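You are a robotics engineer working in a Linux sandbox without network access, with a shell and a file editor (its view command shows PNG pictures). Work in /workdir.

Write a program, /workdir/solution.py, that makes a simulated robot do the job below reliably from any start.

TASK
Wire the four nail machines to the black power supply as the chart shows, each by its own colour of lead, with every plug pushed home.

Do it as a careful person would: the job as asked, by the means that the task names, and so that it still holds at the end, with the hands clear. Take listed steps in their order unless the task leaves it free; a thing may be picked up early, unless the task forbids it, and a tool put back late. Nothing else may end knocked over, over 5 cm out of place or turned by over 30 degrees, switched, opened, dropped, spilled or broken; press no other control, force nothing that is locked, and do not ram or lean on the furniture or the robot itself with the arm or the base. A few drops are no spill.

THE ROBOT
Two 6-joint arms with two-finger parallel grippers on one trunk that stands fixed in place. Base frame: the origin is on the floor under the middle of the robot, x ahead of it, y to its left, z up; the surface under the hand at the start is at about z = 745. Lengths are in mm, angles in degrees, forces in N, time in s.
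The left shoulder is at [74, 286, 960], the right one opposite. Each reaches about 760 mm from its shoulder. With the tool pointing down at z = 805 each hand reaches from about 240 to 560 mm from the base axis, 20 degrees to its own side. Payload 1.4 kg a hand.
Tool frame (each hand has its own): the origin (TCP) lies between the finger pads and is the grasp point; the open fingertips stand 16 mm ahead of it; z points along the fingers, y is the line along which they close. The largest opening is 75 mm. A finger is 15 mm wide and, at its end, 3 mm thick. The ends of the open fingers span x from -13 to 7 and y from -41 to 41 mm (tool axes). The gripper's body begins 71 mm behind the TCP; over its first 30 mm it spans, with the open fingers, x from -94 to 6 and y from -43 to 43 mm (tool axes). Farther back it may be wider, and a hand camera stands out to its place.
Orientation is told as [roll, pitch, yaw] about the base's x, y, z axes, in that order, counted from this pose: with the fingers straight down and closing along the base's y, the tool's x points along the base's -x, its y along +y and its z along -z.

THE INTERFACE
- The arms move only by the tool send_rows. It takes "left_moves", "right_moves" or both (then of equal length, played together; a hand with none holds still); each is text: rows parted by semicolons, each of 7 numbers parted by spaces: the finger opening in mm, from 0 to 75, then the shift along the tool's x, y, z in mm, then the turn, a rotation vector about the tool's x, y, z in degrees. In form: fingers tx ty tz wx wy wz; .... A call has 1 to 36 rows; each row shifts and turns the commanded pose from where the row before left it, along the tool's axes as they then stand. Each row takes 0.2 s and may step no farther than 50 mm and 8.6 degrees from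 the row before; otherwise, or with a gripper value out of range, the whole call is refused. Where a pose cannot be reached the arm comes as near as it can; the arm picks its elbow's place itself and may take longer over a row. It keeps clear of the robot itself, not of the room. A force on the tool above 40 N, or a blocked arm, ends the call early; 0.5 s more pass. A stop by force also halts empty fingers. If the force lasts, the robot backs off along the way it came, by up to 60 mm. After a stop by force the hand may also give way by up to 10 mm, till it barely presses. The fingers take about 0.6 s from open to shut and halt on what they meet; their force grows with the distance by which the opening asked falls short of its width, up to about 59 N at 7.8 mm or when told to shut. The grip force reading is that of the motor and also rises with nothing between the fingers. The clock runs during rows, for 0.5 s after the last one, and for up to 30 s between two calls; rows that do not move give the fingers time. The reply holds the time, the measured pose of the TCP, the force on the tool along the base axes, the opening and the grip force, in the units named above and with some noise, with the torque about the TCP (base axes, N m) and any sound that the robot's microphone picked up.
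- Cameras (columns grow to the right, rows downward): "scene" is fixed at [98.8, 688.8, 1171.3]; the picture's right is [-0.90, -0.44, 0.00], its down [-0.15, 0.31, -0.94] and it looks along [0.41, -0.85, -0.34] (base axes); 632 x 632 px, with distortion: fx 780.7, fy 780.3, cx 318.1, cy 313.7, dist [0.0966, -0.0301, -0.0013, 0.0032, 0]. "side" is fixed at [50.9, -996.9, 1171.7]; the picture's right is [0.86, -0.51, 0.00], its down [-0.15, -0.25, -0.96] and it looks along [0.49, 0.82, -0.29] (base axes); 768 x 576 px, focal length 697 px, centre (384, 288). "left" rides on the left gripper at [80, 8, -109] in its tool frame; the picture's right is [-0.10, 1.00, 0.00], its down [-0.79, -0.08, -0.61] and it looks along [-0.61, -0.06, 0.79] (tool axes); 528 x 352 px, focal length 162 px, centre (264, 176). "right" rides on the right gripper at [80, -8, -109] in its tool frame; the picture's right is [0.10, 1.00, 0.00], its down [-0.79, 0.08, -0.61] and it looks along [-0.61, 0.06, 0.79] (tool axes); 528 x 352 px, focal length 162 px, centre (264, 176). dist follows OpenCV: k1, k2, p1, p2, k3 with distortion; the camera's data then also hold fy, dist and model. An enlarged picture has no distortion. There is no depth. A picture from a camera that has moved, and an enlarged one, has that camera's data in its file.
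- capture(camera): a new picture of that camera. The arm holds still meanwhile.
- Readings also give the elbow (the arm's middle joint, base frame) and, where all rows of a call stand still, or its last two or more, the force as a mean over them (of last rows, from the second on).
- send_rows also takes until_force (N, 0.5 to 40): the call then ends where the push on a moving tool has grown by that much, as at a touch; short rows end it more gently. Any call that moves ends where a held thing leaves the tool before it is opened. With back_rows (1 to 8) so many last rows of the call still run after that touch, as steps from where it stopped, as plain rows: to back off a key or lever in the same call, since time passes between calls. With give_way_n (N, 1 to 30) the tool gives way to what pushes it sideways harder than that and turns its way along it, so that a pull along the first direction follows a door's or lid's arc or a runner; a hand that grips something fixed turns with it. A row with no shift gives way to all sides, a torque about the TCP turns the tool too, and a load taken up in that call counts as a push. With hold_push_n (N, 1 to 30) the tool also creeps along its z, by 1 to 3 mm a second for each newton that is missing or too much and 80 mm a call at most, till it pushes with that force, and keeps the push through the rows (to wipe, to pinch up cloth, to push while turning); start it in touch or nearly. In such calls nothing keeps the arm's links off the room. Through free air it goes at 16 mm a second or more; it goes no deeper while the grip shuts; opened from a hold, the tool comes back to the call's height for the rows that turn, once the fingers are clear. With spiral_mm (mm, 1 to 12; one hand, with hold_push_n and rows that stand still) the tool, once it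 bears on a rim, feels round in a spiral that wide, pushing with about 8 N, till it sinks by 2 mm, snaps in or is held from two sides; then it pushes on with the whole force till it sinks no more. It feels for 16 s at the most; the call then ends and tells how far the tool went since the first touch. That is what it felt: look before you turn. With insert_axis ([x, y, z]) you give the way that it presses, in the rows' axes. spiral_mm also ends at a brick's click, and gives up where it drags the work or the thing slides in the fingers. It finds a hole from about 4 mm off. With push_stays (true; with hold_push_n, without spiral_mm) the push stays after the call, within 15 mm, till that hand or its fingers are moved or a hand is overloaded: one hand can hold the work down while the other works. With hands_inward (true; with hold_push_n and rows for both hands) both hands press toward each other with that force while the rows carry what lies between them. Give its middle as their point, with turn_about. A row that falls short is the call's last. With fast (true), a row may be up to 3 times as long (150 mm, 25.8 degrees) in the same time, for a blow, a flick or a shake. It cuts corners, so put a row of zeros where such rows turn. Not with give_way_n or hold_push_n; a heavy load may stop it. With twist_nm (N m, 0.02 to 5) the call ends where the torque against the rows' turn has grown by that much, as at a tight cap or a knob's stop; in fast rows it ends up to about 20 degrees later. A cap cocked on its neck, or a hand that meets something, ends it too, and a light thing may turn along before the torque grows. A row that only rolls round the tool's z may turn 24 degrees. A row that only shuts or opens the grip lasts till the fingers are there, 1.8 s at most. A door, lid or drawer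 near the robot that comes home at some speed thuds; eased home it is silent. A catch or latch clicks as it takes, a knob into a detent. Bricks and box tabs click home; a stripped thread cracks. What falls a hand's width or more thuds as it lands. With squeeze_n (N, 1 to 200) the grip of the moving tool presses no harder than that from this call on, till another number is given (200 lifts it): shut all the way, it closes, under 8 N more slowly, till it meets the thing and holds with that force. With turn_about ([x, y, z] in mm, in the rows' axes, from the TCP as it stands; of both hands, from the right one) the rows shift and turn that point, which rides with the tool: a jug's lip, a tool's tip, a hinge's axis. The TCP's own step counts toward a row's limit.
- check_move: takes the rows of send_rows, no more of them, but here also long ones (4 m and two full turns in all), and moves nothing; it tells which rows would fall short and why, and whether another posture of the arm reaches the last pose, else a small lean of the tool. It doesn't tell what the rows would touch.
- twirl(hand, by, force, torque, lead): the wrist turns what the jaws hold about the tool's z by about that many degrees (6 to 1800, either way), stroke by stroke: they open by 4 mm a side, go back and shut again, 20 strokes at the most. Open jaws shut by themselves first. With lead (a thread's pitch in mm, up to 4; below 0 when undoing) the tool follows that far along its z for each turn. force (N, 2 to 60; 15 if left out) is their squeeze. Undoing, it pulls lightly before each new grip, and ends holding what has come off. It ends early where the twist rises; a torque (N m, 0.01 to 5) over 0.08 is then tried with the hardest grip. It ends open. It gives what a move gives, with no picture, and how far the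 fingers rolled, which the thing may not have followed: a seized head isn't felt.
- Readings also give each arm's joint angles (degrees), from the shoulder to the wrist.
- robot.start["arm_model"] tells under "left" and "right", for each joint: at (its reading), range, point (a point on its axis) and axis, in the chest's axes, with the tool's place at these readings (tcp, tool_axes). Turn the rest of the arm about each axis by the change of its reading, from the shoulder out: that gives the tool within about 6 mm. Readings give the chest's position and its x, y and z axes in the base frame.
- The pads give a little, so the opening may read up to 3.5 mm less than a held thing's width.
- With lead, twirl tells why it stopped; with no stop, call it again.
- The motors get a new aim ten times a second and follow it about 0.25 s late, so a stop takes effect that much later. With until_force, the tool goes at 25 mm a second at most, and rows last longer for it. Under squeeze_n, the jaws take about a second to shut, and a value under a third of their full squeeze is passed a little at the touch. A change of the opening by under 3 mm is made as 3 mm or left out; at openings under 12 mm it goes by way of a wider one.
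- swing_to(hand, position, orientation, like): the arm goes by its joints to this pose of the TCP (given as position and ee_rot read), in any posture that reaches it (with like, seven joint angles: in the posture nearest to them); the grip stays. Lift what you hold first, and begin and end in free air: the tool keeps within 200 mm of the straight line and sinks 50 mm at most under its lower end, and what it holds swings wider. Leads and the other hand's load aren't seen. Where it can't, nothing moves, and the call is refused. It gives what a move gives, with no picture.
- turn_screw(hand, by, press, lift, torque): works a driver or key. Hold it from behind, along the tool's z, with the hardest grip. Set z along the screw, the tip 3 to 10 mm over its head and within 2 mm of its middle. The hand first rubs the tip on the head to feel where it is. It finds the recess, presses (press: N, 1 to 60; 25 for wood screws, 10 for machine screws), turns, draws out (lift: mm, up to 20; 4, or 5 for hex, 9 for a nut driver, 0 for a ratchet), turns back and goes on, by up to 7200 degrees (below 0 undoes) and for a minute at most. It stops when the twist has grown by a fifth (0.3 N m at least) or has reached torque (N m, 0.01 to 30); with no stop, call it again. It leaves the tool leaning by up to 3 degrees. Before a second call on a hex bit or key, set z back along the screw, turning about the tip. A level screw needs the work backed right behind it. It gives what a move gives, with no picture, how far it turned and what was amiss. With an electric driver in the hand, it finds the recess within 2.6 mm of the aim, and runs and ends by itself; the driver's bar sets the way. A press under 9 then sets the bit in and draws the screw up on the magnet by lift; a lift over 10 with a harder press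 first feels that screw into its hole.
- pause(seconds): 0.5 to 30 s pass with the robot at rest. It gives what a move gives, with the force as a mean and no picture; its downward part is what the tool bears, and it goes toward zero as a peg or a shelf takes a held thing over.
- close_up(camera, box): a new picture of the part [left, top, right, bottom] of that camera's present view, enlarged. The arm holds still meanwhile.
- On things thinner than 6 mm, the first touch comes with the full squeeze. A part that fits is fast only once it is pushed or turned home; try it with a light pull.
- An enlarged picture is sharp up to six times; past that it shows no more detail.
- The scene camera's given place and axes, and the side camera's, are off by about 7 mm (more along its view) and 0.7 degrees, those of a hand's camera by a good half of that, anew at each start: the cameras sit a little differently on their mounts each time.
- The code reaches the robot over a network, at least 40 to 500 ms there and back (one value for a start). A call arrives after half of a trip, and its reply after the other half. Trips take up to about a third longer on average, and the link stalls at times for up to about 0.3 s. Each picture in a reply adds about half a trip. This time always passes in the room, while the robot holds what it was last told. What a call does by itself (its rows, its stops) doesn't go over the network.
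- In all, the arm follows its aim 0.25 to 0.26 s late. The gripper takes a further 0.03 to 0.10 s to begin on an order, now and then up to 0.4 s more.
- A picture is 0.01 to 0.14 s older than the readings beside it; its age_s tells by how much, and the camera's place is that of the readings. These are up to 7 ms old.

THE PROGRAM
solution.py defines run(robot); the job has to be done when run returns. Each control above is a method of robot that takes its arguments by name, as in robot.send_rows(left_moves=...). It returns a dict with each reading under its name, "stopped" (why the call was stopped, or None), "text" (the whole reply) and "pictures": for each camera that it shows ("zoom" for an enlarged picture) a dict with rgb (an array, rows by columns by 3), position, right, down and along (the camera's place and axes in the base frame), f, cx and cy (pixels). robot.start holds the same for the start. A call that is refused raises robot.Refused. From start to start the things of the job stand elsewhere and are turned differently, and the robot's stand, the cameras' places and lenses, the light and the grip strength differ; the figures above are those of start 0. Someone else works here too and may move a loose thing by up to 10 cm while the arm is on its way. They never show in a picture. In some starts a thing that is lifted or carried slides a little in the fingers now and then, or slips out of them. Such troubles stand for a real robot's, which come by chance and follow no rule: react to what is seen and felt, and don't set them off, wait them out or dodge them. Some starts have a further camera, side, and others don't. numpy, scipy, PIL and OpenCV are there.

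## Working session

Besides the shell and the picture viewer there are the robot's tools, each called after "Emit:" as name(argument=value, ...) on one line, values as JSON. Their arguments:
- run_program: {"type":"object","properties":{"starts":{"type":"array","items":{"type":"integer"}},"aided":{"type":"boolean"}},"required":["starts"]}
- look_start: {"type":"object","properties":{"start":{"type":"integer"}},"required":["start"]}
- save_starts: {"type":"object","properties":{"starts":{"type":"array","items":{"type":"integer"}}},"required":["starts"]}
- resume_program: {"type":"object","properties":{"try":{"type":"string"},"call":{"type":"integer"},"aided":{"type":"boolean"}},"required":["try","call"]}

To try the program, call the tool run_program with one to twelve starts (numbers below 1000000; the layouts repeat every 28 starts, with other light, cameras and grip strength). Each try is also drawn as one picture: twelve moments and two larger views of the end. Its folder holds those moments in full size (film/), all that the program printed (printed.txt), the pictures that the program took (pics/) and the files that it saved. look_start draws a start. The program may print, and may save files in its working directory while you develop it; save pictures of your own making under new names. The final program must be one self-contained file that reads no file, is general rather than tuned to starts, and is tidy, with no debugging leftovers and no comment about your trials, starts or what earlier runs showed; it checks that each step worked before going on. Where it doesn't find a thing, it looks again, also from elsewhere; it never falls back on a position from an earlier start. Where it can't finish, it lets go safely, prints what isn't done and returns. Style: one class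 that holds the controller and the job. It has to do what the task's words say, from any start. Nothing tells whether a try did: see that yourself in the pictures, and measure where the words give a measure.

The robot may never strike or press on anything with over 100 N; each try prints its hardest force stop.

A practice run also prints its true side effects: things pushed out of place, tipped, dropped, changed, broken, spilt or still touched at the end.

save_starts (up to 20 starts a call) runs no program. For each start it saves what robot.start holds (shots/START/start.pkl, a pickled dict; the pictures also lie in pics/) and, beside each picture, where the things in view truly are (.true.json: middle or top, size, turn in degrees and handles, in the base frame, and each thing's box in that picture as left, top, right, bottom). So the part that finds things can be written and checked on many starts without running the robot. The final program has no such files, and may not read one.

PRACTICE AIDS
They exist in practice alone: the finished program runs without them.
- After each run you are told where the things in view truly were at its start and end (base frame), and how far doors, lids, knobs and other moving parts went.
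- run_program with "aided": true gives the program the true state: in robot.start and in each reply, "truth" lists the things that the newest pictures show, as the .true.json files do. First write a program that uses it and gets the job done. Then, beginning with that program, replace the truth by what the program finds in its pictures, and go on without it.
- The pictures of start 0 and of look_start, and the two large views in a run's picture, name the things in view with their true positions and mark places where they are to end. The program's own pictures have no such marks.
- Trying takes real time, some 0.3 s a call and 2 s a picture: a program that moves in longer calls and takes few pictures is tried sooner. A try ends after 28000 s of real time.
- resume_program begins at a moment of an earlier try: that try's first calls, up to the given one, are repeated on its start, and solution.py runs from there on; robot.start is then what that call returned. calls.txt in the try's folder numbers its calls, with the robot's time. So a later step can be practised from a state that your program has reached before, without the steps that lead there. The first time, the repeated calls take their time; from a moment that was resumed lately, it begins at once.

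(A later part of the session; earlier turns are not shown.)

View /workdir/tmp/m.png

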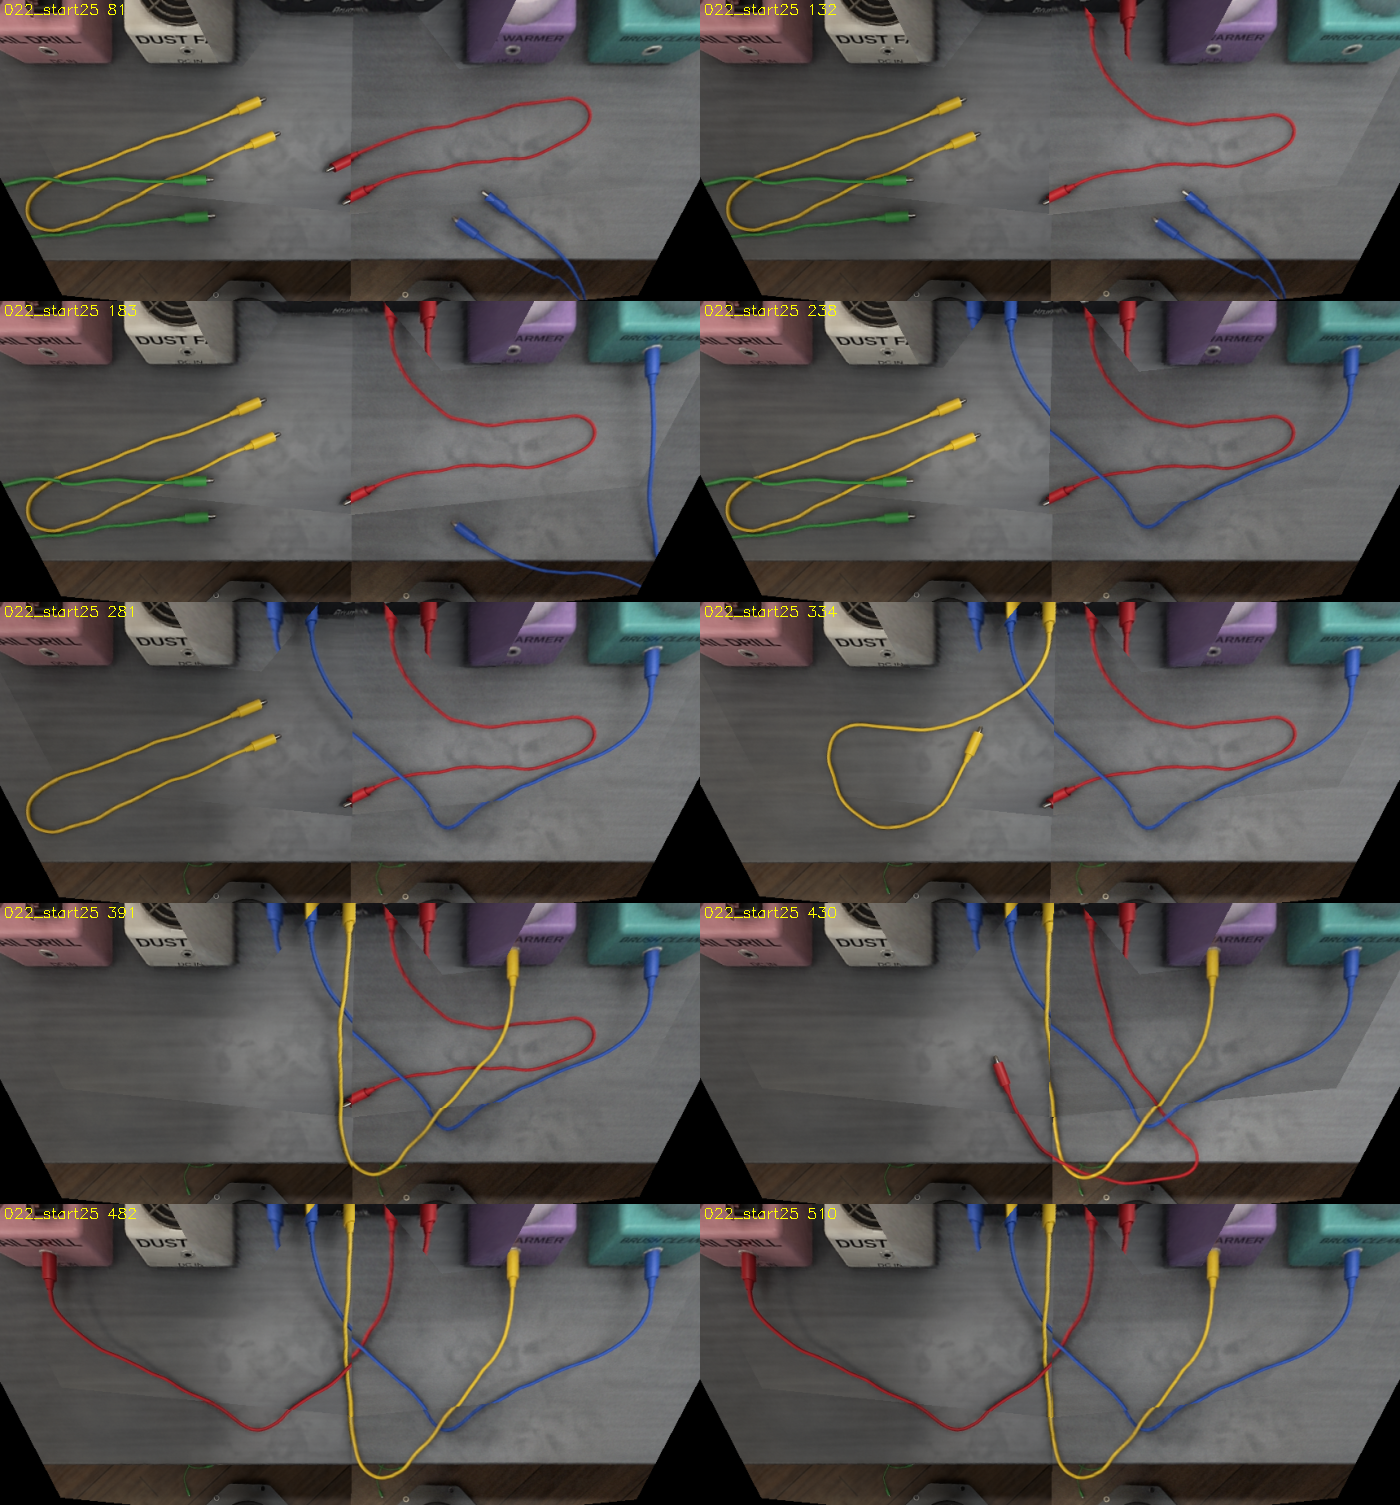

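```bash
cd /workdir && wc -l src/*.py && cat src/00_head.py src/40_plan.py | cut -c1-170
```

```text
  217 src/00_head.py
  250 src/10_arm.py
  342 src/20_survey.py
   91 src/25_chart.py
  126 src/30_plugs.py
  263 src/40_plan.py
  309 src/50_act.py
    3 src/90_end.py
 1601 total
"""Wire the four nail machines to the power supply as the chart shows.

Lengths are in mm and poses are 4x4 matrices. The job is worked out in the bench
frame: the base frame, levelled and shifted so that the bench top is z = 0.
"""
from contextlib import suppress
from itertools import compress, permutations, product
from types import SimpleNamespace as Record

import cv2
import numpy as np
from scipy import ndimage, sparse
from scipy.spatial.transform import Rotation

UP = np.array([0.0, 0.0, 1.0])
TOOL_DOWN = np.diag([-1.0, 1.0, -1.0])
JOINTS = [0, 1, 3, 4, 5, 6]  # the readings that belong to real joints
STIFFNESS = np.array([70e3, 70e3, 70e3, 9e3, 9e3, 9e3])  # of the joints, N mm a radian
MOUNT = (146, 416, 833, 893)  # the slab that carries the arms: its front, half its width, bottom and top
BENCH_GUESS = 745.0

# Paints: hue, its tolerance, least and greatest saturation.
LEADS = {"red": (358, 13, 0.5, 1.0), "green": (122, 28, 0.33, 1.0),
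         "yellow": (47, 13, 0.52, 1.0), "blue": (223, 16, 0.42, 1.0)}
MACHINES = {"nail drill": (352, 20, 0.17, 0.5), "wax warmer": (282, 32, 0.15, 0.6),
            "brush cleaner": (172, 24, 0.2, 0.75)}
WHITE_MACHINE, SUPPLY = "dust fan", "power supply"

# A plug is measured from its shoulder, where the metal barrel leaves the body.
PLUG_RADIUS = 6.0
BARREL = 9.0
BODY = ((0.0, 6.0), (-28.0, 6.0))  # (place along the axis, radius)
RELIEF = ((-28.0, 4.1), (-38.0, 2.8))
SOCKET_HEIGHT = 34.0
SOCKET_RADII = (3.2, 5.4, 8.8, 11.5)  # hole, gap, metal ring, surrounding face
# Blocks behind a socket: half their width, from and to which depth, height.
MACHINE_SIZE = ((55, 1, 110, 66), (45, 8, 85, 106))
OUTLET_SIZE = ((32, 1, 220, 66),)
PLUGGED_SIZE = ((6, -45, 0, 41),)

TILT = 35.0  # lean of the hand that keeps its body off the machines
OPENING = 22.0
FINGER_END = np.array([-0.5, 0.0, 16.0])  # the middle of the fingers' ends, in tool axes
BODY_HOLD = -13.0  # where along a plug the fingers' ends take it
# Grips: where along the lead, whether the hand faces against it, and its leans. Only the first can push a plug in.
PLUGGING = Record(hold=BODY_HOLD, flip=0, tilt=TILT, roll=0)
GRIPS = [PLUGGING] + [Record(hold=hold, flip=flip, tilt=tilt, roll=roll) for hold, flip, (tilt, roll) in product(
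    (BODY_HOLD, -50, -65, -80, -100, -120, -145), (0, 180), ((5, 0), (25, 0), (8, 18), (8, -18)))]
SURE = 0.62  # the share of its outline from which on a plug is beyond doubt
STRAIN = 16.0  # the hand trails its command by more than this only where something holds it back
FLEX = 0.33  # mm by which the arm bends for each newton without the motors reading it
# Balls (x, y, z, radius) in tool axes that cover the fingers, the gripper's body, the wrist and the camera.
HAND = np.array([(x, side * y, z, r) for side in (-1, 1) for x, y, z, r in (
    (3, 13, 13, 3), (-5, 13, 13, 3), (-22, 18, -8, 4), (-42, 24, -31, 5), (-78, 30, -53, 6), (0, 20, -25, 6),
    (0, 30, -55, 6), (-84, 34, -80, 11), (-44, 34, -80, 11), (-4, 34, -80, 11), (-44, 0, -125, 33),
    (-44, 0, -170, 42), (35, 4, -120, 9), (87, 6, -118, 20))], float)


def unit(v):
    return v / np.linalg.norm(v, axis=-1, keepdims=True)


def turn(vector):
    return cv2.Rodrigues(np.asarray(vector, float))[0]


def turn_of(matrix):
    return Rotation.from_matrix(matrix).as_rotvec()


def pose(rotation, position):
    result = np.eye(4)
    result[:3, :3], result[:3, 3] = rotation, position
    return result


def inverse(frame):
    return pose(frame[:3, :3].T, -frame[:3, :3].T @ frame[:3, 3])


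def apply(frame, points):
    return points @ frame[:3, :3].T + frame[:3, 3]


def shifted(frame, shift):
    return pose(frame[:3, :3], frame[:3, 3] + shift)


def heading(yaw):
    return np.array([np.cos(np.radians(yaw)), np.sin(np.radians(yaw)), 0.0])


def yaw_of(vector):
    return np.degrees(np.arctan2(vector[1], vector[0]))


def wrap(angle):
    return (angle + 180) % 360 - 180


def attitude(yaw, tilt, roll=0.0):
    """Tool axes that face yaw, the fingers leaning forward by tilt and sideways by roll."""
    yaw, tilt, roll = np.radians([yaw, tilt, roll])
    return turn([0, 0, yaw]) @ turn([roll, 0, 0]) @ turn([0, -tilt, 0]) @ TOOL_DOWN


def difference(goal, frame):
    """The shift and the rotation vector that lead from frame to goal."""
    return goal[:3, 3] - frame[:3, 3], turn_of(goal[:3, :3] @ frame[:3, :3].T)


def line(start, goal, step, angle=7.0):
    """Evenly spaced poses after start, up to goal."""
    shift, spin = difference(goal, start)
    count = int(np.ceil(max(1, np.linalg.norm(shift) / step, np.degrees(np.linalg.norm(spin)) / angle)))
    return [pose(turn(spin * k) @ start[:3, :3], start[:3, 3] + shift * k)
            for k in np.arange(1, count + 1) / count]


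def hand_gap(*beyond):
    """The hand's distance from a block, from how far its balls lie beyond the block in each direction."""
    return np.min(np.linalg.norm(np.maximum(beyond, 0), axis=0) - HAND[:, 3])


def project(view, points):
    """Pixel (column, row) of points; what lies behind the camera falls far outside."""
    local = (points - view.camera[:3, 3]) @ view.camera[:3, :3]
    return local[..., :2] / np.maximum(local[..., 2:], 1.0) * view.f + view.centre


def sight(view, pixels):
    """Directions of pixels in the camera's own axes."""
    flat = (np.asarray(pixels, float) - view.centre) / view.f
    return unit(np.concatenate([flat, np.ones_like(flat[..., :1])], axis=-1))


def sample(image, pixels):
    return cv2.remap(image, pixels.astype(np.float32), None, cv2.INTER_LINEAR)


def in_sight(view, pixels):
    """Which pixels lie in the picture and clear of the camera's own gripper."""
    x, y = np.moveaxis((pixels - view.centre) / view.f, -1, 0)
    hand = (y > -0.22) & (np.abs(x) < np.minimum(0.65 * (y + 0.3), 0.6) + view.opening / 280)
    return ~hand & (pixels >= 0).all(-1) & (pixels <= np.array(view.rgb.shape[1::-1]) - 1).all(-1)


def between_fingers(view, points):
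    """Which points the camera sees through the gap between fingers that hold a plug."""
    eye, points = apply(inverse(view.tool), view.camera[:3, 3]), apply(inverse(view.tool), points)
    clear = True
    for normal, offset, half in (([1, 0, 0], 6.0, 6.8), ([1, 0, -0.87], -21.0, 5.3)):
        share = (offset - eye @ normal) / ((points - eye) @ normal)
        clear = clear & (np.abs(eye[1] + share * (points[..., 1] - eye[1])) < half)
    return clear


def grid(origin, across, down, columns, rows):
    """Points of a plane, laid out like a picture."""
    return origin + np.multiply.outer(rows, down)[:, None] + np.multiply.outer(columns, across)[None]


def meeting(origins, directions):
    """The point nearest to a bundle of rays, or to each of several bundles."""
    normal = np.eye(3) * (1 + 1e-9) - directions[..., :, None] * directions[..., None, :]
    return np.linalg.solve(normal.sum(-3), (normal @ origins[..., None]).sum(-3))[..., 0]


def crossings(origins, rays, height, within):
    """Points near a height in which three or more rays meet, the best supported first."""
    origins, rays, places = np.reshape(origins, (-1, 3)), np.reshape(rays, (-1, 3)), []
    pairs = np.argwhere(np.triu(np.abs(rays @ rays.T) < 0.97))
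    points = meeting(origins[pairs], rays[pairs])
    close = np.linalg.norm(np.cross(points - origins[pairs[:, 0]], rays[pairs[:, 0]]), axis=1) < 1.8
    points = points[close & (np.abs(points[:, 2] - height) < within)]
    support = np.linalg.norm(np.cross(points[:, None] - origins, rays), axis=2) < 1.8
    while len(support) and support.sum(1).max() >= 3:
        best = support[support.sum(1).argmax()].copy()
        point = meeting(origins[best], rays[best])
        if (rays[best] @ rays[best].T).min() < 0.97:
            places.append(point)
        support &= ~best & (np.linalg.norm(np.cross(point - origins, rays), axis=1) > 5)
    return places


def hsv(rgb):
    return np.moveaxis(cv2.cvtColor(rgb.astype(np.float32) / 255, cv2.COLOR_RGB2HSV), -1, 0)


def painted(rgb, paint):
    """Where a picture shows a paint."""
    hue, tolerance, least, greatest = paint
    h, s, v = hsv(rgb)
    return (np.abs(wrap(h - hue)) < tolerance) & (s >= least) & (s <= greatest) & (s * v > 0.06)


def cabled(rgb, but=None):
    """Where a picture shows any lead, but for one colour."""
    masks = [painted(rgb, (hue, tolerance, 0.75 * least, 1.0))
             for colour, (hue, tolerance, least, _) in LEADS.items() if colour != but]
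    return np.any(masks, axis=0).astype(np.float32)


def strength(rgb, paint):
    """How much of a paint each pixel holds; grey, white and black hold none."""
    h, s, v = hsv(rgb)
    return s * v * np.exp(-0.5 * (wrap(h - paint[0]) / paint[1]) ** 2) * np.minimum(1, s / (1.4 * paint[2])) ** 2


def summit(values, index):
    """The place of a sampled peak, to a fraction of a sample."""
    if not 0 < index < len(values) - 1:
        return float(index)
    before, top, after = values[index - 1:index + 2]
    return index + 0.5 * (after - before) / max(2 * top - before - after, 1e-9)



    # ---- choosing the next plug

    def empty(self, colour=None):
        """The sockets that still wait for a plug, from left to right."""
        sockets = [s for s in self.inlets + self.outlets if not s.plug and colour in (None, s.colour)]
        return sorted(sockets, key=lambda socket: socket.centre @ self.row.right)

    def filled(self, colour):
        return [socket for socket in self.inlets + self.outlets if socket.plug and socket.colour == colour]

    def hover(self, spot):
        """Bring a hand high over a spot on the bench, facing the row; returns its arm, or None."""
        for arm, tilt in product(self.arms[::1 if spot[1] > -80 else -1], (0, 15, 30)):
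            goal = pose(attitude(yaw_of(self.row.ahead), tilt), np.r_[spot[:2], 150])
            if self.reach(arm, goal) > 2:
                self.go(arm, goal)
                return arm
        return None

    def scan(self, spread):
        """Views from above of the bench in front of the row, to both sides of its middle."""
        row = self.row
        nearest = min(self.arms, key=lambda arm: np.linalg.norm(self.tool(arm)[:3, 3] - row.middle))
        arms = (self.hover(row.middle - side * spread * row.right - back * row.ahead)
                for side, back in product((nearest.side, -nearest.side), (45, 175)))
        return [self.look(arm, self.tool(arm)[:3, 3] * [1, 1, 0], 1.5) for arm in arms if arm]

    def mosaic(self, views):
        """One view of the bench from straight above, each part taken from the view that shows it most steeply."""
        row = self.row
        points = grid(row.middle + 3 * UP, row.right, -row.ahead, np.arange(-560, 560), np.arange(-80, 320))
        rgb, eyes, steepest = np.zeros(points.shape, np.uint8), points + 250 * UP, np.zeros(points.shape[:2])
        for view in views:
            pixels = project(view, points)
            steep = in_sight(view, pixels) * unit(view.camera[:3, 3] - points)[..., 2]
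            rgb[steep > steepest] = sample(view.rgb, pixels)[steep > steepest]
            eyes[steep > steepest] = view.camera[:3, 3]
            steepest = np.maximum(steepest, steep)
        return Record(rgb=rgb, points=points, eyes=eyes, seen=steepest > 0.6, f=1e5, centre=np.array([560, 80]),
                      camera=pose(np.c_[row.right, -row.ahead, -UP], row.middle + 1e5 * UP))

    def loose_plugs(self, views, colour):
        """The plugs of a colour that lie in front of the row, each as the best view shows it."""
        found, plugs = [], []
        for view in views:
            spotted = self.spot_plugs(view, colour)
            rays = unit(np.reshape([self.middle(plug) - plug.eye for plug in spotted], (-1, 3)))
            loose = np.ones(len(spotted), bool)
            for socket in self.filled(colour):
                gaps = np.linalg.norm(np.cross(socket.centre - 14 * socket.axis - view.camera[:3, 3], rays), axis=1)
                loose &= gaps > np.clip(gaps.min(initial=40), 12, 40)
            for plug, ray in zip(compress(spotted, loose), rays[loose]):
                place = self.middle(plug) - self.row.middle
                if abs(place @ self.row.right) < 520 and place @ self.row.ahead < 70:
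                    found.append((plug.scores[0] - 0.6 * ray[2], plug))
        for _, plug in sorted(found, key=lambda entry: -entry[0]):
            if all(np.linalg.norm(self.middle(plug) - self.middle(other)) > 12 for other in plugs):
                plugs.append(plug)
        return plugs[:len(self.empty(colour))]

    @staticmethod
    def lead_maps(bench, colour):
        """Where the bench shows a lead, where the others, and how likely that lead runs at each place."""
        own, others = np.minimum(1, strength(bench.rgb, LEADS[colour]) / 0.15), cabled(bench.rgb, colour)
        return Record(**vars(bench), colour=colour, own=own, others=others,
                      track=cv2.GaussianBlur(np.maximum(own, 0.3 * others), (0, 0), 1.2))

    @staticmethod
    def follow(lead, start, yaw, length):
        """Points, a millimetre apart, along a lead from a place and direction on, as far as it shows."""
        path, bends, unseen = [start], np.arange(-32, 33, 4), 0
        while len(path) < length and unseen < 6:
            ways = np.array([heading(yaw + bend) for bend in bends])
            ahead = sample(lead.track, project(lead, path[-1] + ways[:, None] * np.arange(2, 30)[:, None]))
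            yaw += bends[np.argmax(ahead[:, :12].mean(1) + 0.3 * ahead.mean(1) - np.abs(bends) / 300)]
            path += [path[-1] + step * heading(yaw) for step in range(1, 6)]
            unseen = (unseen + 1) * (sample(lead.own, project(lead, np.array([path[-5:]]))).mean() < 0.3)
        return np.array(path[:len(path) - 5 * unseen])

    def loose_ends(self, lead, known):
        """Ends of a lead, away from some known places, at which no plug could be made out."""
        mask = lead.seen & painted(lead.rgb, LEADS[lead.colour])
        thick = cv2.distanceTransform(mask.astype(np.uint8), cv2.DIST_L2, 5) > 4
        blobs = ndimage.binary_dilation(thick, iterations=5)
        seeds, ends = lead.points[mask & ~blobs & (lead.track > 0.7)], []
        while len(seeds) > 60:
            seed = seeds[len(seeds) // 2]
            near = seeds[np.linalg.norm(seeds - seed, axis=1) < 10]
            yaw, halves = yaw_of(np.linalg.svd(near - near.mean(0))[2][0]), []
            for way in (yaw, yaw + 180):
                half = self.follow(lead, seed, way, 600)
                inside = np.cumsum(sample(blobs.astype(np.float32), project(lead, half[None]))[0])
                halves.append(half[inside < 30])
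            path = np.concatenate([halves[0][::-1], halves[1]])
            seeds = seeds[np.linalg.norm(seeds[:, None] - np.r_[path[::4], [seed]], axis=2).min(1) > 6]
            for end in (path, path[::-1]) if len(path) > 110 else ():
                if all(np.linalg.norm((end[:60] - place)[:, :2], axis=1).min() > gap for place, gap in known):
                    ends.append(Record(colour=lead.colour, shoulder=end[0], axis=unit(end[0] - end[30]),
                                       scores=[0.0], path=end))
        return ends

    @staticmethod
    def holds(lead, plug):
        """For each hold along a plug's lead: a plug in line with the lead there, and what other leads do to it."""
        path, found = plug.path, {}
        hidden = cv2.dilate(lead.others, np.ones((5, 5))) * (cv2.dilate(lead.own, np.ones((3, 3))) < 0.8)
        under = sample(hidden, project(lead, path[None]))[0] > 0.5
        for k in {-int(style.hold) for style in GRIPS if 8 - style.hold < len(path)}:
            axis = unit((path[k - 8] - path[k + 8]) * [1, 1, 0])
            landing = grid(path[k], axis, np.cross(UP, axis), np.arange(-8, 9), np.arange(-11, 12))
            if plug.scores[0] or k > 60:
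                found[-k] = Record(colour=plug.colour, shoulder=path[k] + k * axis, axis=axis,
                                   eye=sample(lead.eyes, project(lead, path[k][None, None]).round())[0, 0],
                                   crowding=min(1.0, sample(lead.others, project(lead, landing)).sum() / 50),
                                   pinned=under[:k].any(), covered=under[max(0, k - 8):k + 50].any())
        return found

    @staticmethod
    def grasp(plug, style):
        """The tool's pose for taking a lead, with the fingers' ends just off the bench or past what they take."""
        pitch = np.degrees(np.arcsin(plug.axis[2])) * (style is PLUGGING)
        rotation = (turn(np.radians(style.roll) * plug.axis)
                    @ attitude(yaw_of(plug.axis) + style.flip, style.tilt + pitch - np.clip(pitch, -4, 4)))
        x, y, z = plug.shoulder + style.hold * plug.axis
        height = max(0, z - PLUG_RADIUS - 1) + np.abs(rotation[2, :2]) @ [6.5, 8]
        return pose(rotation, [x, y, height] - rotation @ FINGER_END)

    def ease(self, arm, goal):
        """The least of the joints' room in degrees and the hand's in mm, for coming down to a pose."""
        return min(2 * self.clearance(goal) - 8, *(self.reach(arm, shifted(goal, up * UP)) for up in (0, 30, 60)))

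    @staticmethod
    def presenting(held, socket, roll, gap):
        """The tool's pose that puts a held plug in line with a socket, its tip a gap short of it."""
        def axes(ahead, up):
            left = unit(np.cross(up, ahead))
            return np.c_[ahead, left, np.cross(ahead, left)]
        rotation = axes(socket.axis, turn(np.radians(roll) * socket.axis) @ UP) @ axes(held.axis, -UP).T
        return pose(rotation, socket.centre - (BARREL + gap) * socket.axis - rotation @ held.shoulder)

    @staticmethod
    def carried(frame, plug):
        """A plug in other axes."""
        return Record(colour=plug.colour, shoulder=apply(frame, plug.shoulder), axis=frame[:3, :3] @ plug.axis)

    def well_held(self, colour):
        """A plug in tool axes, as it lies in the grip for plugging."""
        plug = Record(colour=colour, shoulder=PLUG_RADIUS * UP, axis=heading(0))
        return self.carried(inverse(self.grasp(plug, PLUGGING)), plug)

    def stance(self, arm, socket):
        """The sideways lean with which an arm can push a plug into a socket, or None."""
        held = self.well_held(socket.colour)
        for roll in (0, -8 * arm.side, -16 * arm.side, 8 * arm.side, 16 * arm.side):
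            far, home = (self.presenting(held, socket, roll, gap) for gap in (20, -BARREL))
            if min(self.reach(arm, far), self.reach(arm, home)) > 5:
                return roll
        return None

    def resting_place(self, bench, move):
        """Where to lay a plug down so that it can be taken afresh for its socket, and at what cost; or None."""
        row, plug, socket, hold = self.row, move.hold, move.socket, move.style.hold
        takers = [taker for taker in self.arms if self.stance(taker, socket) is not None]
        room = cv2.distanceTransform((bench.seen & (cabled(bench.rgb) < 0.5)).astype(np.uint8), cv2.DIST_L2, 5)
        places = grid(row.middle + PLUG_RADIUS * UP, row.right, row.ahead,
                      np.arange(-390, 391, 13), np.arange(-190, 20, 13))
        basic = (np.linalg.norm(places - self.middle(plug), axis=2) / 150
                 + np.linalg.norm(places - socket.centre, axis=2) / 300
                 + np.maximum(0, (places - row.middle) @ row.ahead + 30 - hold / 3) / 25)
        options = []
        for yaw in range(-90, 91, 15):
            axis = heading(yaw_of(row.ahead) + yaw)
            free = np.min([sample(room, project(bench, places + along * axis)) + spare
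                           for along, spare in ((0, 0), (18, 6), (-18, 6), (-45, 16))], axis=0)
            scatter = np.maximum(0, -hold / 2 - sample(room, project(bench, places + hold / 4 * axis)))
            costs = (basic + np.maximum(0, 28 - free) / 5 + scatter / 15 + abs(yaw) / 90
                     + abs(wrap(yaw_of(axis) - yaw_of(plug.axis))) / 250
                     + 2 * self.buried(move.others, places - 60 * axis, move.plug.path[-1]))
            options += [(cost, place + 14 * axis, axis) for cost, place in zip(costs[free > 6], places[free > 6])]
        spring = min(0.8, 0.4 + 0.2 * socket.regrips)
        for cost, shoulder, axis in sorted(options, key=lambda option: option[0])[:2500]:
            laid = Record(shoulder=shoulder, axis=axis, cost=cost)
            sprung = Record(shoulder=shoulder, axis=heading(yaw_of(axis) + spring * wrap(yaw_of(plug.axis) - yaw_of(axis))))
            if (self.ease(move.arm, self.grasp(laid, move.style)) > 3 and any(
                    all(self.ease(taker, self.grasp(lie, PLUGGING)) > 7 for lie in (sprung, laid)) for taker in takers)):
                return laid
        return None

    def failed(self, plug):
        """The picks that went wrong where a plug lies."""
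        return [failure for failure in self.failures if np.linalg.norm(failure.place - self.middle(plug)) < 20]

    def lying(self, views, bench, colour, guess):
        """The loose ends of a lead, each with the path of its cable and the places to hold it."""
        sockets, lead = self.empty(colour), self.lead_maps(bench, colour)
        plugs = self.loose_plugs(views, colour)
        for plug in plugs:
            body = plug.shoulder - np.outer(np.arange(38), plug.axis)
            plug.path = np.concatenate([body[:-1], self.follow(lead, body[-1], yaw_of(-plug.axis), 170)])
        sure = [(plug.path[min(45, len(plug.path) - 1)], 5) for plug in plugs if plug.scores[0] > SURE]
        ends = []
        if guess and len(sure) < len(sockets):
            ends = self.loose_ends(lead, sure + [(socket.centre, 70) for socket in self.filled(colour)])
        for plug in plugs + ends:
            plug.holds, plug.twisting = self.holds(lead, plug), None
            self.log("seen", plug.colour, *plug.shoulder[:2].round(), round(yaw_of(plug.axis)), round(plug.scores[0], 2),
                     " ".join(f"{-k}:{h.crowding:.1f}" + "c" * int(h.covered) for k, h in sorted(plug.holds.items())[::-1]))
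        if len(plugs) == 2:
            right = np.cross(plugs[0].axis + plugs[1].axis, UP)
            for plug, socket in zip(sorted(plugs, key=lambda plug: plug.shoulder @ right), sockets[::-1]):
                plug.twisting = socket
        return plugs + ends

    @staticmethod
    def buried(plugs, start, end):
        """How many of some plugs a cable would crowd that came to lie from start to end."""
        count, way = 0, end - start
        for plug in plugs:
            spot = plug.shoulder - 20 * plug.axis
            share = np.clip(np.sum((spot - start) * way, -1) / np.sum(way ** 2, -1), 0, 1)[..., None]
            count = count + np.clip((45 - np.linalg.norm((start + share * way - spot)[..., :2], axis=-1)) / 30, 0, 1)
        return count

    def moves(self, plug, others):
        """The ways to take a plug to each of its sockets, with their costs; those that disturb little go first."""
        sockets, failures = self.empty(plug.colour), self.failed(plug)
        for arm, socket in product(self.arms, sockets):
            able, front = self.stance(arm, socket) is not None, socket.centre - 110 * socket.axis
            drawn = np.linalg.norm(socket.centre - plug.path[-1]) - len(plug.path)
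            upset = (6 * self.buried(others, front, plug.path[-1]) + 6 * (socket is plug.twisting)
                     + (drawn / 50 if len(sockets) == 2 else 1.5 + drawn / 200))
            for style in (style for style in GRIPS if style.hold in plug.holds):
                hold, direct = plug.holds[style.hold], able and style is PLUGGING
                cost = (upset + 40 * np.clip(0.7 - plug.scores[0], 0, 0.25) + 7 * hold.crowding + 8 * hold.covered
                        + (BODY_HOLD - style.hold) / 60 + style.flip / 180 + abs(style.roll) / 30
                        + (2 + socket.regrips) * (not direct)
                        + sum(0.5 + 2 * (failure.style.hold == style.hold) + 2 * (failure.style == style)
                              for failure in failures))
                yield Record(cost=cost, plug=plug, others=others, hold=hold, arm=arm, style=style, socket=socket,
                             direct=direct)

    def choose(self, views, guess):
        """The most promising next move: a plug, its socket, the arm and grip, and where to regrip if need be.

        With guess, a lead may also be taken near an end whose plug is not made out.
        """
        bench, best, searches = self.mosaic(views), None, 0
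        plugs = [plug for colour in LEADS if self.empty(colour) for plug in self.lying(views, bench, colour, guess)]
        sure = [plug for plug in plugs if plug.scores[0] > SURE]
        moves = [move for plug in plugs for move in self.moves(plug, [other for other in sure if other is not plug])]
        for move in sorted(moves, key=lambda move: move.cost):
            if best and move.cost >= best.cost:
                break
            ease = self.ease(move.arm, self.grasp(move.hold, move.style))
            if ease < 1 or (not move.direct and searches > (6 if best else 24)):
                continue
            searches += not move.direct
            move.rest = None if move.direct else self.resting_place(bench, move)
            move.cost += max(0, 5 - ease) / 5 + (move.rest.cost - 1 if move.rest else 0)
            if (move.direct or move.rest) and not (best and best.cost <= move.cost):
                best = move
        return best
```

```bash
cd /workdir && cat src/50_act.py src/90_end.py | cut -c1-170
```

```text
    # ---- handling a plug

    def both_sides(self, arm, hold, style):
        """Two close views of a hold on a lead from above, one from each side of it."""
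        spot, aside = (hold.shoulder + style.hold * hold.axis) * [1, 1, 0], 40 * np.cross(UP, hold.axis)
        pairs = [[pose(attitude(yaw, tilt), spot - attitude(yaw, tilt) @ [45, 0, 140] + side * aside) for side in (-1, 1)]
                 for tilt in (0, 15, 30) for yaw in (yaw_of(hold.axis) + style.flip, yaw_of(self.row.ahead))]
        views = []
        for goal in max(pairs, key=lambda pair: min(3, *(self.reach(arm, goal) for goal in pair))):
            self.go(arm, goal)
            views.append(self.look(arm, spot + 10 * UP, 5))
        return views

    def locate_plug(self, arm, views, plug, style):
        """Come down over a loose plug and measure it from close by; None if it isn't there or can't be taken."""
        plug = self.place_plug(views, plug)
        self.log("placed", plug.shoulder, yaw_of(plug.axis).round(), np.degrees(np.arcsin(plug.axis[2])).round(), plug.scores)
        if plug.scores.max() < 0.5 or plug.shoulder[2] > 28 or self.ease(arm, self.grasp(plug, style)) < -1:
            self.log("pick: not there", plug.scores, self.ease(arm, self.grasp(plug, style)))
            return None
        self.go(arm, shifted(self.grasp(plug, style), 60 * UP))
        views = [self.look(arm, self.middle(plug), 3)]
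        plug = self.fit_plug(views, plug.colour, plug.shoulder, plug.axis, (3, 4, 2, 3, 2))
        self.move(arm, [shifted(self.grasp(plug, style), 24 * UP)], step=12)
        views.insert(0, self.look(arm, self.middle(plug), 3))
        plug = self.fit_plug(views, plug.colour, plug.shoulder, plug.axis, (3, 4, 2, 3, 2))
        self.log("pick", plug.shoulder, yaw_of(plug.axis).round(), np.degrees(np.arcsin(plug.axis[2])).round(), plug.scores)
        return plug if plug.scores[0] > 0.3 and plug.scores.max() > 0.5 else None

    def locate_cable(self, arm, views, hold, style):
        """Find how high a stretch of cable lies, come down over it and centre on it; None if it isn't there."""
        def cover(view, spots):
            pixels = project(view, spots[:, None] + np.outer(np.arange(-4, 5), hold.axis))
            paint = painted(view.rgb, LEADS[hold.colour]).astype(np.float32)
            return sample(cv2.GaussianBlur(paint, (0, 0), 4), pixels).mean(1)

        spot, left = hold.shoulder + style.hold * hold.axis, np.cross(UP, hold.axis)
        spots = grid(spot, left, unit(hold.eye - spot), np.arange(-6, 7), np.arange(-3, 75)).reshape(-1, 3)
        scores = np.min([cover(view, spots) for view in views], axis=0) - np.linalg.norm(spots - spot, axis=1) / 300
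        self.log("placed cable", spots[scores.argmax()] - spot, scores.max().round(2))
        spot = spots[scores.argmax()] if scores.max() > 0.25 else spot
        hold = Record(colour=hold.colour, shoulder=spot - style.hold * hold.axis, axis=hold.axis)
        if self.ease(arm, self.grasp(hold, style)) < -1:
            return None
        self.go(arm, shifted(self.grasp(hold, style), 35 * UP))
        across = np.arange(-12, 12.1, 0.5)
        scores = cover(self.look(arm, spot, 3), spot + np.outer(across, left)) - np.abs(across) / 60
        self.log("pick cable", across[scores.argmax()], scores.max().round(2))
        hold.shoulder += across[scores.argmax()] * left
        return hold if scores.max() > 0.25 else None

    @staticmethod
    def dangle(style):
        """The height to which the fingers have to rise for a plug taken by its cable to hang free."""
        return 0 if style.hold == BODY_HOLD else min(25 - style.hold, 140)

    def lift(self, arm, start):
        """Raise a lead from a pose; False if two pictures on the way show another one coming along."""
        turned = turn(np.radians(np.copysign(14, wrap(yaw_of(self.row.ahead) - yaw_of(-start[:3, 0])))) * UP)
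        along = True
        for goal in (shifted(start, 25 * UP), pose(turned @ start[:3, :3], start[:3, 3] + 50 * UP)):
            if not self.move(arm, [goal]):
                return False
            ends = apply(self.tool(arm), FINGER_END)
            view = self.look(arm, ends, 3)
            across = view.tool[:3, 1]
            back = unit(np.cross(ends - view.camera[:3, 3], across))
            patch = sample(view.rgb, project(view, grid(ends, across, back, np.arange(-14, 14, 0.25), np.arange(-40, 40, 0.25))))
            cores = ndimage.distance_transform_edt(cabled(patch, arm.held.colour)) > 5
            along = along & ndimage.binary_dilation(cores, iterations=8)
        self.log("  lifted", along.sum() / 16)
        return along.sum() / 16 < 45

    def pick(self, move):
        """Take a lying lead by its plug or cable, draw it back from under other leads and lift it."""
        arm, style, tries = move.arm, move.style, len(self.failed(move.plug))
        by_plug = style.hold == BODY_HOLD
        self.failures.append(Record(place=self.middle(move.plug), style=style))
        arm.opening = OPENING
        views = self.both_sides(arm, move.hold, style)
        hold = (self.locate_plug(arm, views, move.plug, style) if by_plug
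                else self.locate_cable(arm, views, move.hold, style))
        if hold is None:
            return False
        goal, axis = self.grasp(hold, style), unit(hold.axis * [1, 1, 0])
        arm.opening = 19 if by_plug else 14
        self.move(arm, [shifted(goal, 17 * UP)], step=10)
        self.creep(arm, shifted(goal, 15 * UP), -UP, 1.5)
        self.creep(arm, goal, -UP, 2.0, pace=6)
        if not by_plug:
            self.nudge(arm, -3 * UP)
        if np.linalg.norm((self.tool(arm) - goal)[:3, 3]) < (4 if move.direct else 6):
            self.grip(arm, 0, 2)
        arm.held = self.carried(inverse(self.tool(arm)), hold)
        arm.held.shoulder[1] = arm.held.axis[1] = 0
        self.log("  width", arm.width, (self.tool(arm) - goal)[:3, 3], self.lag(arm))
        least, most = (9.5, 12.5) if by_plug else (1.0, 5.5)
        above = shifted(goal, max(8, self.dangle(style) - 25) * UP)
        ends = [shifted(above, -back * axis) for back in (50, 35, 25, 15, 8, 0)[int(by_plug) if move.hold.pinned else 3:]]
        end = next((end for end in ends if self.ease(arm, end) > 2), above)
        if least < arm.width < most and self.move(arm, [above, end][by_plug:], step=8 if by_plug else 20):
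            if self.lift(arm, end) or (tries > 2 and arm.width > least):
                self.failures.pop()
                return True
            self.move(arm, [above, shifted(goal, 4 * UP)])
        self.let_go(arm)
        return False

    def let_go(self, arm):
        """Open the fingers and draw them out upward."""
        self.grip(arm, OPENING, 2)
        arm.held = None
        self.nudge(arm, 30 * UP - 15 * self.tool(arm)[:3, 2])

    def lay_down(self, arm, rest, style):
        """Put the held plug on the bench at rest, or where it is if its lead won't go that far."""
        if arm.width > 1:
            goal, hang = self.grasp(rest, style), self.dangle(style)
            starts = [shifted(goal, max(12, hang) * UP + lead * hang * rest.axis) for lead in (0.6, 0.3, 0)]
            start = next((start for start in starts if self.ease(arm, start) > 0), starts[-1])
            if not (self.go(arm, start) and self.move(arm, [shifted(goal, 12 * UP)])) and arm.width > 1:
                here = self.tool(arm)
                goal = shifted(here, (goal - here)[2, 3] * UP)
                while self.clearance(goal) < 8:
                    goal = shifted(goal, -10 * self.row.ahead)
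                self.move(arm, [shifted(goal, (here - goal)[2, 3] * UP), shifted(goal, 12 * UP)])
            if arm.width > 1:
                self.creep(arm, shifted(goal, UP), -UP, 6, pace=8)
        self.let_go(arm)

    def inspect(self, arm, socket, roll):
        """Measure the held plug and the socket in one picture through the fingers; False if either is not seen."""
        aside = 0.35 * (arm.mount[1, 3] + arm.error[7])
        for gap, drop in ((28, 10), (20, 8), (36, 14), (14, 8)):
            goal = self.presenting(arm.held, socket, roll, gap)
            goal = shifted(goal, aside * goal[:3, 1] - drop * UP)
            if self.reach(arm, goal) < 2:
                continue
            close = np.linalg.norm((goal - self.tool(arm))[:3, 3]) < 45
            if not (self.move(arm, [goal], step=10) if close else self.go(arm, goal)) or arm.width < 8.5:
                return False
            self.creep(arm, goal, socket.axis, 2.0)
            view = self.look(arm, (socket.centre + apply(self.tool(arm), self.middle(arm.held))) / 2, 4)
            plug = self.carried(view.tool, arm.held)
            plug = self.fit_plug([view], plug.colour, plug.shoulder, plug.axis, (2, 1, 3, 1, 8))
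            spots = self.rings(view, socket.centre, socket.axis, 7, 7, 3)
            held = self.carried(inverse(view.tool), plug)
            self.log("  inspect", held.shoulder, held.axis, plug.scores, [(round(a, 2), b - socket.centre) for a, b in spots])
            if plug.scores[0] > 0.55:
                arm.held = held
                if spots and spots[0][0] > 0.5:
                    socket.centre = spots[0][1]
                    return True
        return False

    def press(self, arm, socket):
        """Push the held plug straight in, harder and harder; True once it is heard to snap home."""
        def depth(force):
            return (apply(self.tool(arm), arm.held.shoulder) - socket.centre) @ socket.axis + BARREL - FLEX * force

        def rest():
            return shifted(touch, self.level[:3, :3].T @ socket.axis * np.clip(depths[-1] - depths[0], 0, BARREL))

        touch = shifted(arm.aim, -self.level[:3, :3].T @ socket.axis * max(0, self.lag(arm) @ socket.axis - 3))
        depths = [depth(0)]
        for force in (3, 7, 11, 14, 16, 18, 20, 21.5):
            aim = self.bearing(arm, rest(), socket.centre, force * socket.axis)
            if np.linalg.norm(difference(aim, rest())[1]) > np.radians(37):
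                break
            moved = self.send(arm, line(arm.aim, aim, 12))
            depths.append(depth(force))
            if "snap" in self.heard or not moved or (force > 10 and depths[-1] - depths[1] < 1.5 and depths[-1] < 3.5):
                break
        self.send(arm, line(arm.aim, rest(), 12) + [rest()])
        self.log("  press", force, "snap" in self.heard, np.round(depths, 1), self.offs(arm, socket), np.degrees(np.linalg.norm(difference(aim, rest())[1])).round())
        return "snap" in self.heard

    def seat(self, arm, socket):
        """Press the held plug home and let go of it; False if it didn't snap and was drawn out again.

        A plug that sticks short of home is taken farther back and pressed anew.
        """
        for _ in range(3):
            socket.home = self.press(arm, socket)
            if socket.home:
                break
            place = self.tool(arm)
            self.nudge(arm, -(self.lag(arm) @ socket.axis + 12) * socket.axis)
            self.log("  withdraw", self.lag(arm), arm.width)
            if arm.width < 8.5 or self.lag(arm) @ socket.axis > -8:
                return False
            self.nudge(arm, 10 * socket.axis)
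            self.grip(arm, 18, 2)
            self.creep(arm, shifted(place, -4 * socket.axis), -socket.axis, 1.0)
            self.grip(arm, 0, 2)
            arm.held = self.carried(inverse(self.tool(arm)) @ place, arm.held)
            if arm.width < 8.5:
                return False
        socket.plug = True
        self.let_go(arm)
        return True

    def plug_in(self, arm, socket):
        """Bring the held plug home in a socket; where that fails, lay it down in front of it."""
        roll = self.stance(arm, socket)
        for left, up in ((0, 0), (0, 0), (0, -2), (0, 2), (2, 0), (-2, 0)):
            if arm.width < 8.5 or not self.inspect(arm, socket, roll):
                break
            offset, self.heard = left * np.cross(UP, socket.axis) + up * UP, ""
            goals = [shifted(self.presenting(arm.held, socket, roll, gap), offset) for gap in (16, 8, 3, -2)]
            if not (self.move(arm, goals[:2], step=8) and self.creep(arm, goals[2], socket.axis, 0.8)
                    and self.creep(arm, goals[3], socket.axis, 1.3, pace=1.5)):
                break
            self.log("  touch", self.offs(arm, socket), (arm.aim - arm.read)[:3, 3])
            if self.seat(arm, socket):
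                return True
            self.move(arm, goals[:1], step=6)
        self.lay_down(arm, Record(shoulder=socket.centre - 70 * socket.axis, axis=socket.axis), PLUGGING)
        return False

    def offs(self, arm, socket):
        return np.array([socket.axis, np.cross(UP, socket.axis), UP]) @ (apply(self.tool(arm), arm.held.shoulder) - socket.centre)

    def seated(self, socket):
        """The plug that a look from above shows in a socket, or None."""
        for back in (10, 80):
            arm = self.hover(socket.centre - back * self.row.ahead)
            if arm:
                view = self.look(arm, socket.centre - 14 * socket.axis, 4)
                plugs = [self.fit_plug([view], socket.colour, socket.centre - 2 * socket.axis, socket.axis,
                                       (5, 4, 0.3, 4, 3))]
                if plugs[0].scores[0] < SURE:
                    plugs = self.spot_plugs(view, socket.colour, socket.centre[2])
                for plug in plugs:
                    self.log("  review", socket.name, np.array([socket.axis, np.cross(UP, socket.axis), UP]) @ (plug.shoulder - socket.centre), plug.axis - socket.axis, p
                    off = np.linalg.norm(np.cross(plug.shoulder - socket.centre, socket.axis))
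                    if plug.scores[0] > SURE and off < (50 if socket.plug else 4):
                        return plug
        return None

    def mend(self, arm, socket):
        """After a failure at a socket: push home a plug that was left in it, or else look where the socket is."""
        plug, roll = self.seated(socket), self.stance(arm, socket)
        if plug is None or roll is None:
            self.find_again(socket)
            return
        gap = (socket.centre - plug.shoulder) @ socket.axis - BARREL
        goal, arm.opening = self.presenting(self.well_held(socket.colour), socket, roll, gap), OPENING
        self.log("  MEND", gap)
        self.go(arm, shifted(goal, 25 * UP))
        self.creep(arm, goal, -UP, 1.5, pace=6)
        self.grip(arm, 0, 2)
        arm.held, self.heard = self.well_held(socket.colour), ""
        if arm.width < 8.5 or not self.seat(arm, socket):
            self.plug_in(arm, socket)

    # ---- the job

    def next_move(self):
        """Look over the bench, and farther afield if no plug is plain to see, for the next thing to do."""
        views, move = [], None
        for spread in (150, 330, 60):
            guess = bool(views)
            views += self.scan(spread)
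            move = self.choose(views, guess)
            if move and (guess or move.plug.scores[0] > SURE):
                break
        return move

    def wire(self):
        """Plug in one plug after the other, and at the end look whether each is still in its socket."""
        for _ in range(40):
            self.ck()
            move = self.next_move()
            if move is None:
                return
            self.log("MOVE", move.plug.colour, move.plug.shoulder.round(), move.socket.name, move.arm.name, vars(move.style),
                     round(move.cost, 1), move.rest and (move.rest.shoulder.round(), round(yaw_of(move.rest.axis))))
            if not self.pick(move):
                continue
            if not move.direct:
                move.socket.regrips += 1
                self.lay_down(move.arm, move.rest, move.style)
            elif not self.plug_in(move.arm, move.socket):
                self.mend(move.arm, move.socket)
            if not self.empty():
                for socket in sorted(self.inlets + self.outlets, key=lambda socket: socket.centre @ self.row.right):
                    socket.plug = bool(self.seated(socket)) or not self.find_again(socket)
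            if not self.empty():
                return

    def work(self):
        try:
            if self.survey():
                self.wire()
        except self.robot.Refused as refusal:
            print(f"The robot refused a call: {refusal}")
        for arm in self.arms:
            if arm.held:
                self.lay_down(arm, Record(shoulder=self.row.middle - 90 * self.row.ahead, axis=self.row.ahead), PLUGGING)
            self.park(arm)
        if not self.voltages:
            print("Not done: the machines, the supply or the chart could not be made out.")
            return
        for socket in self.inlets + self.outlets:
            if not (socket.plug and socket.home):
                print(f"Not done: the {socket.colour} lead is not home in the {socket.name}.")


def run(robot):
    Wirer(robot).work()
```

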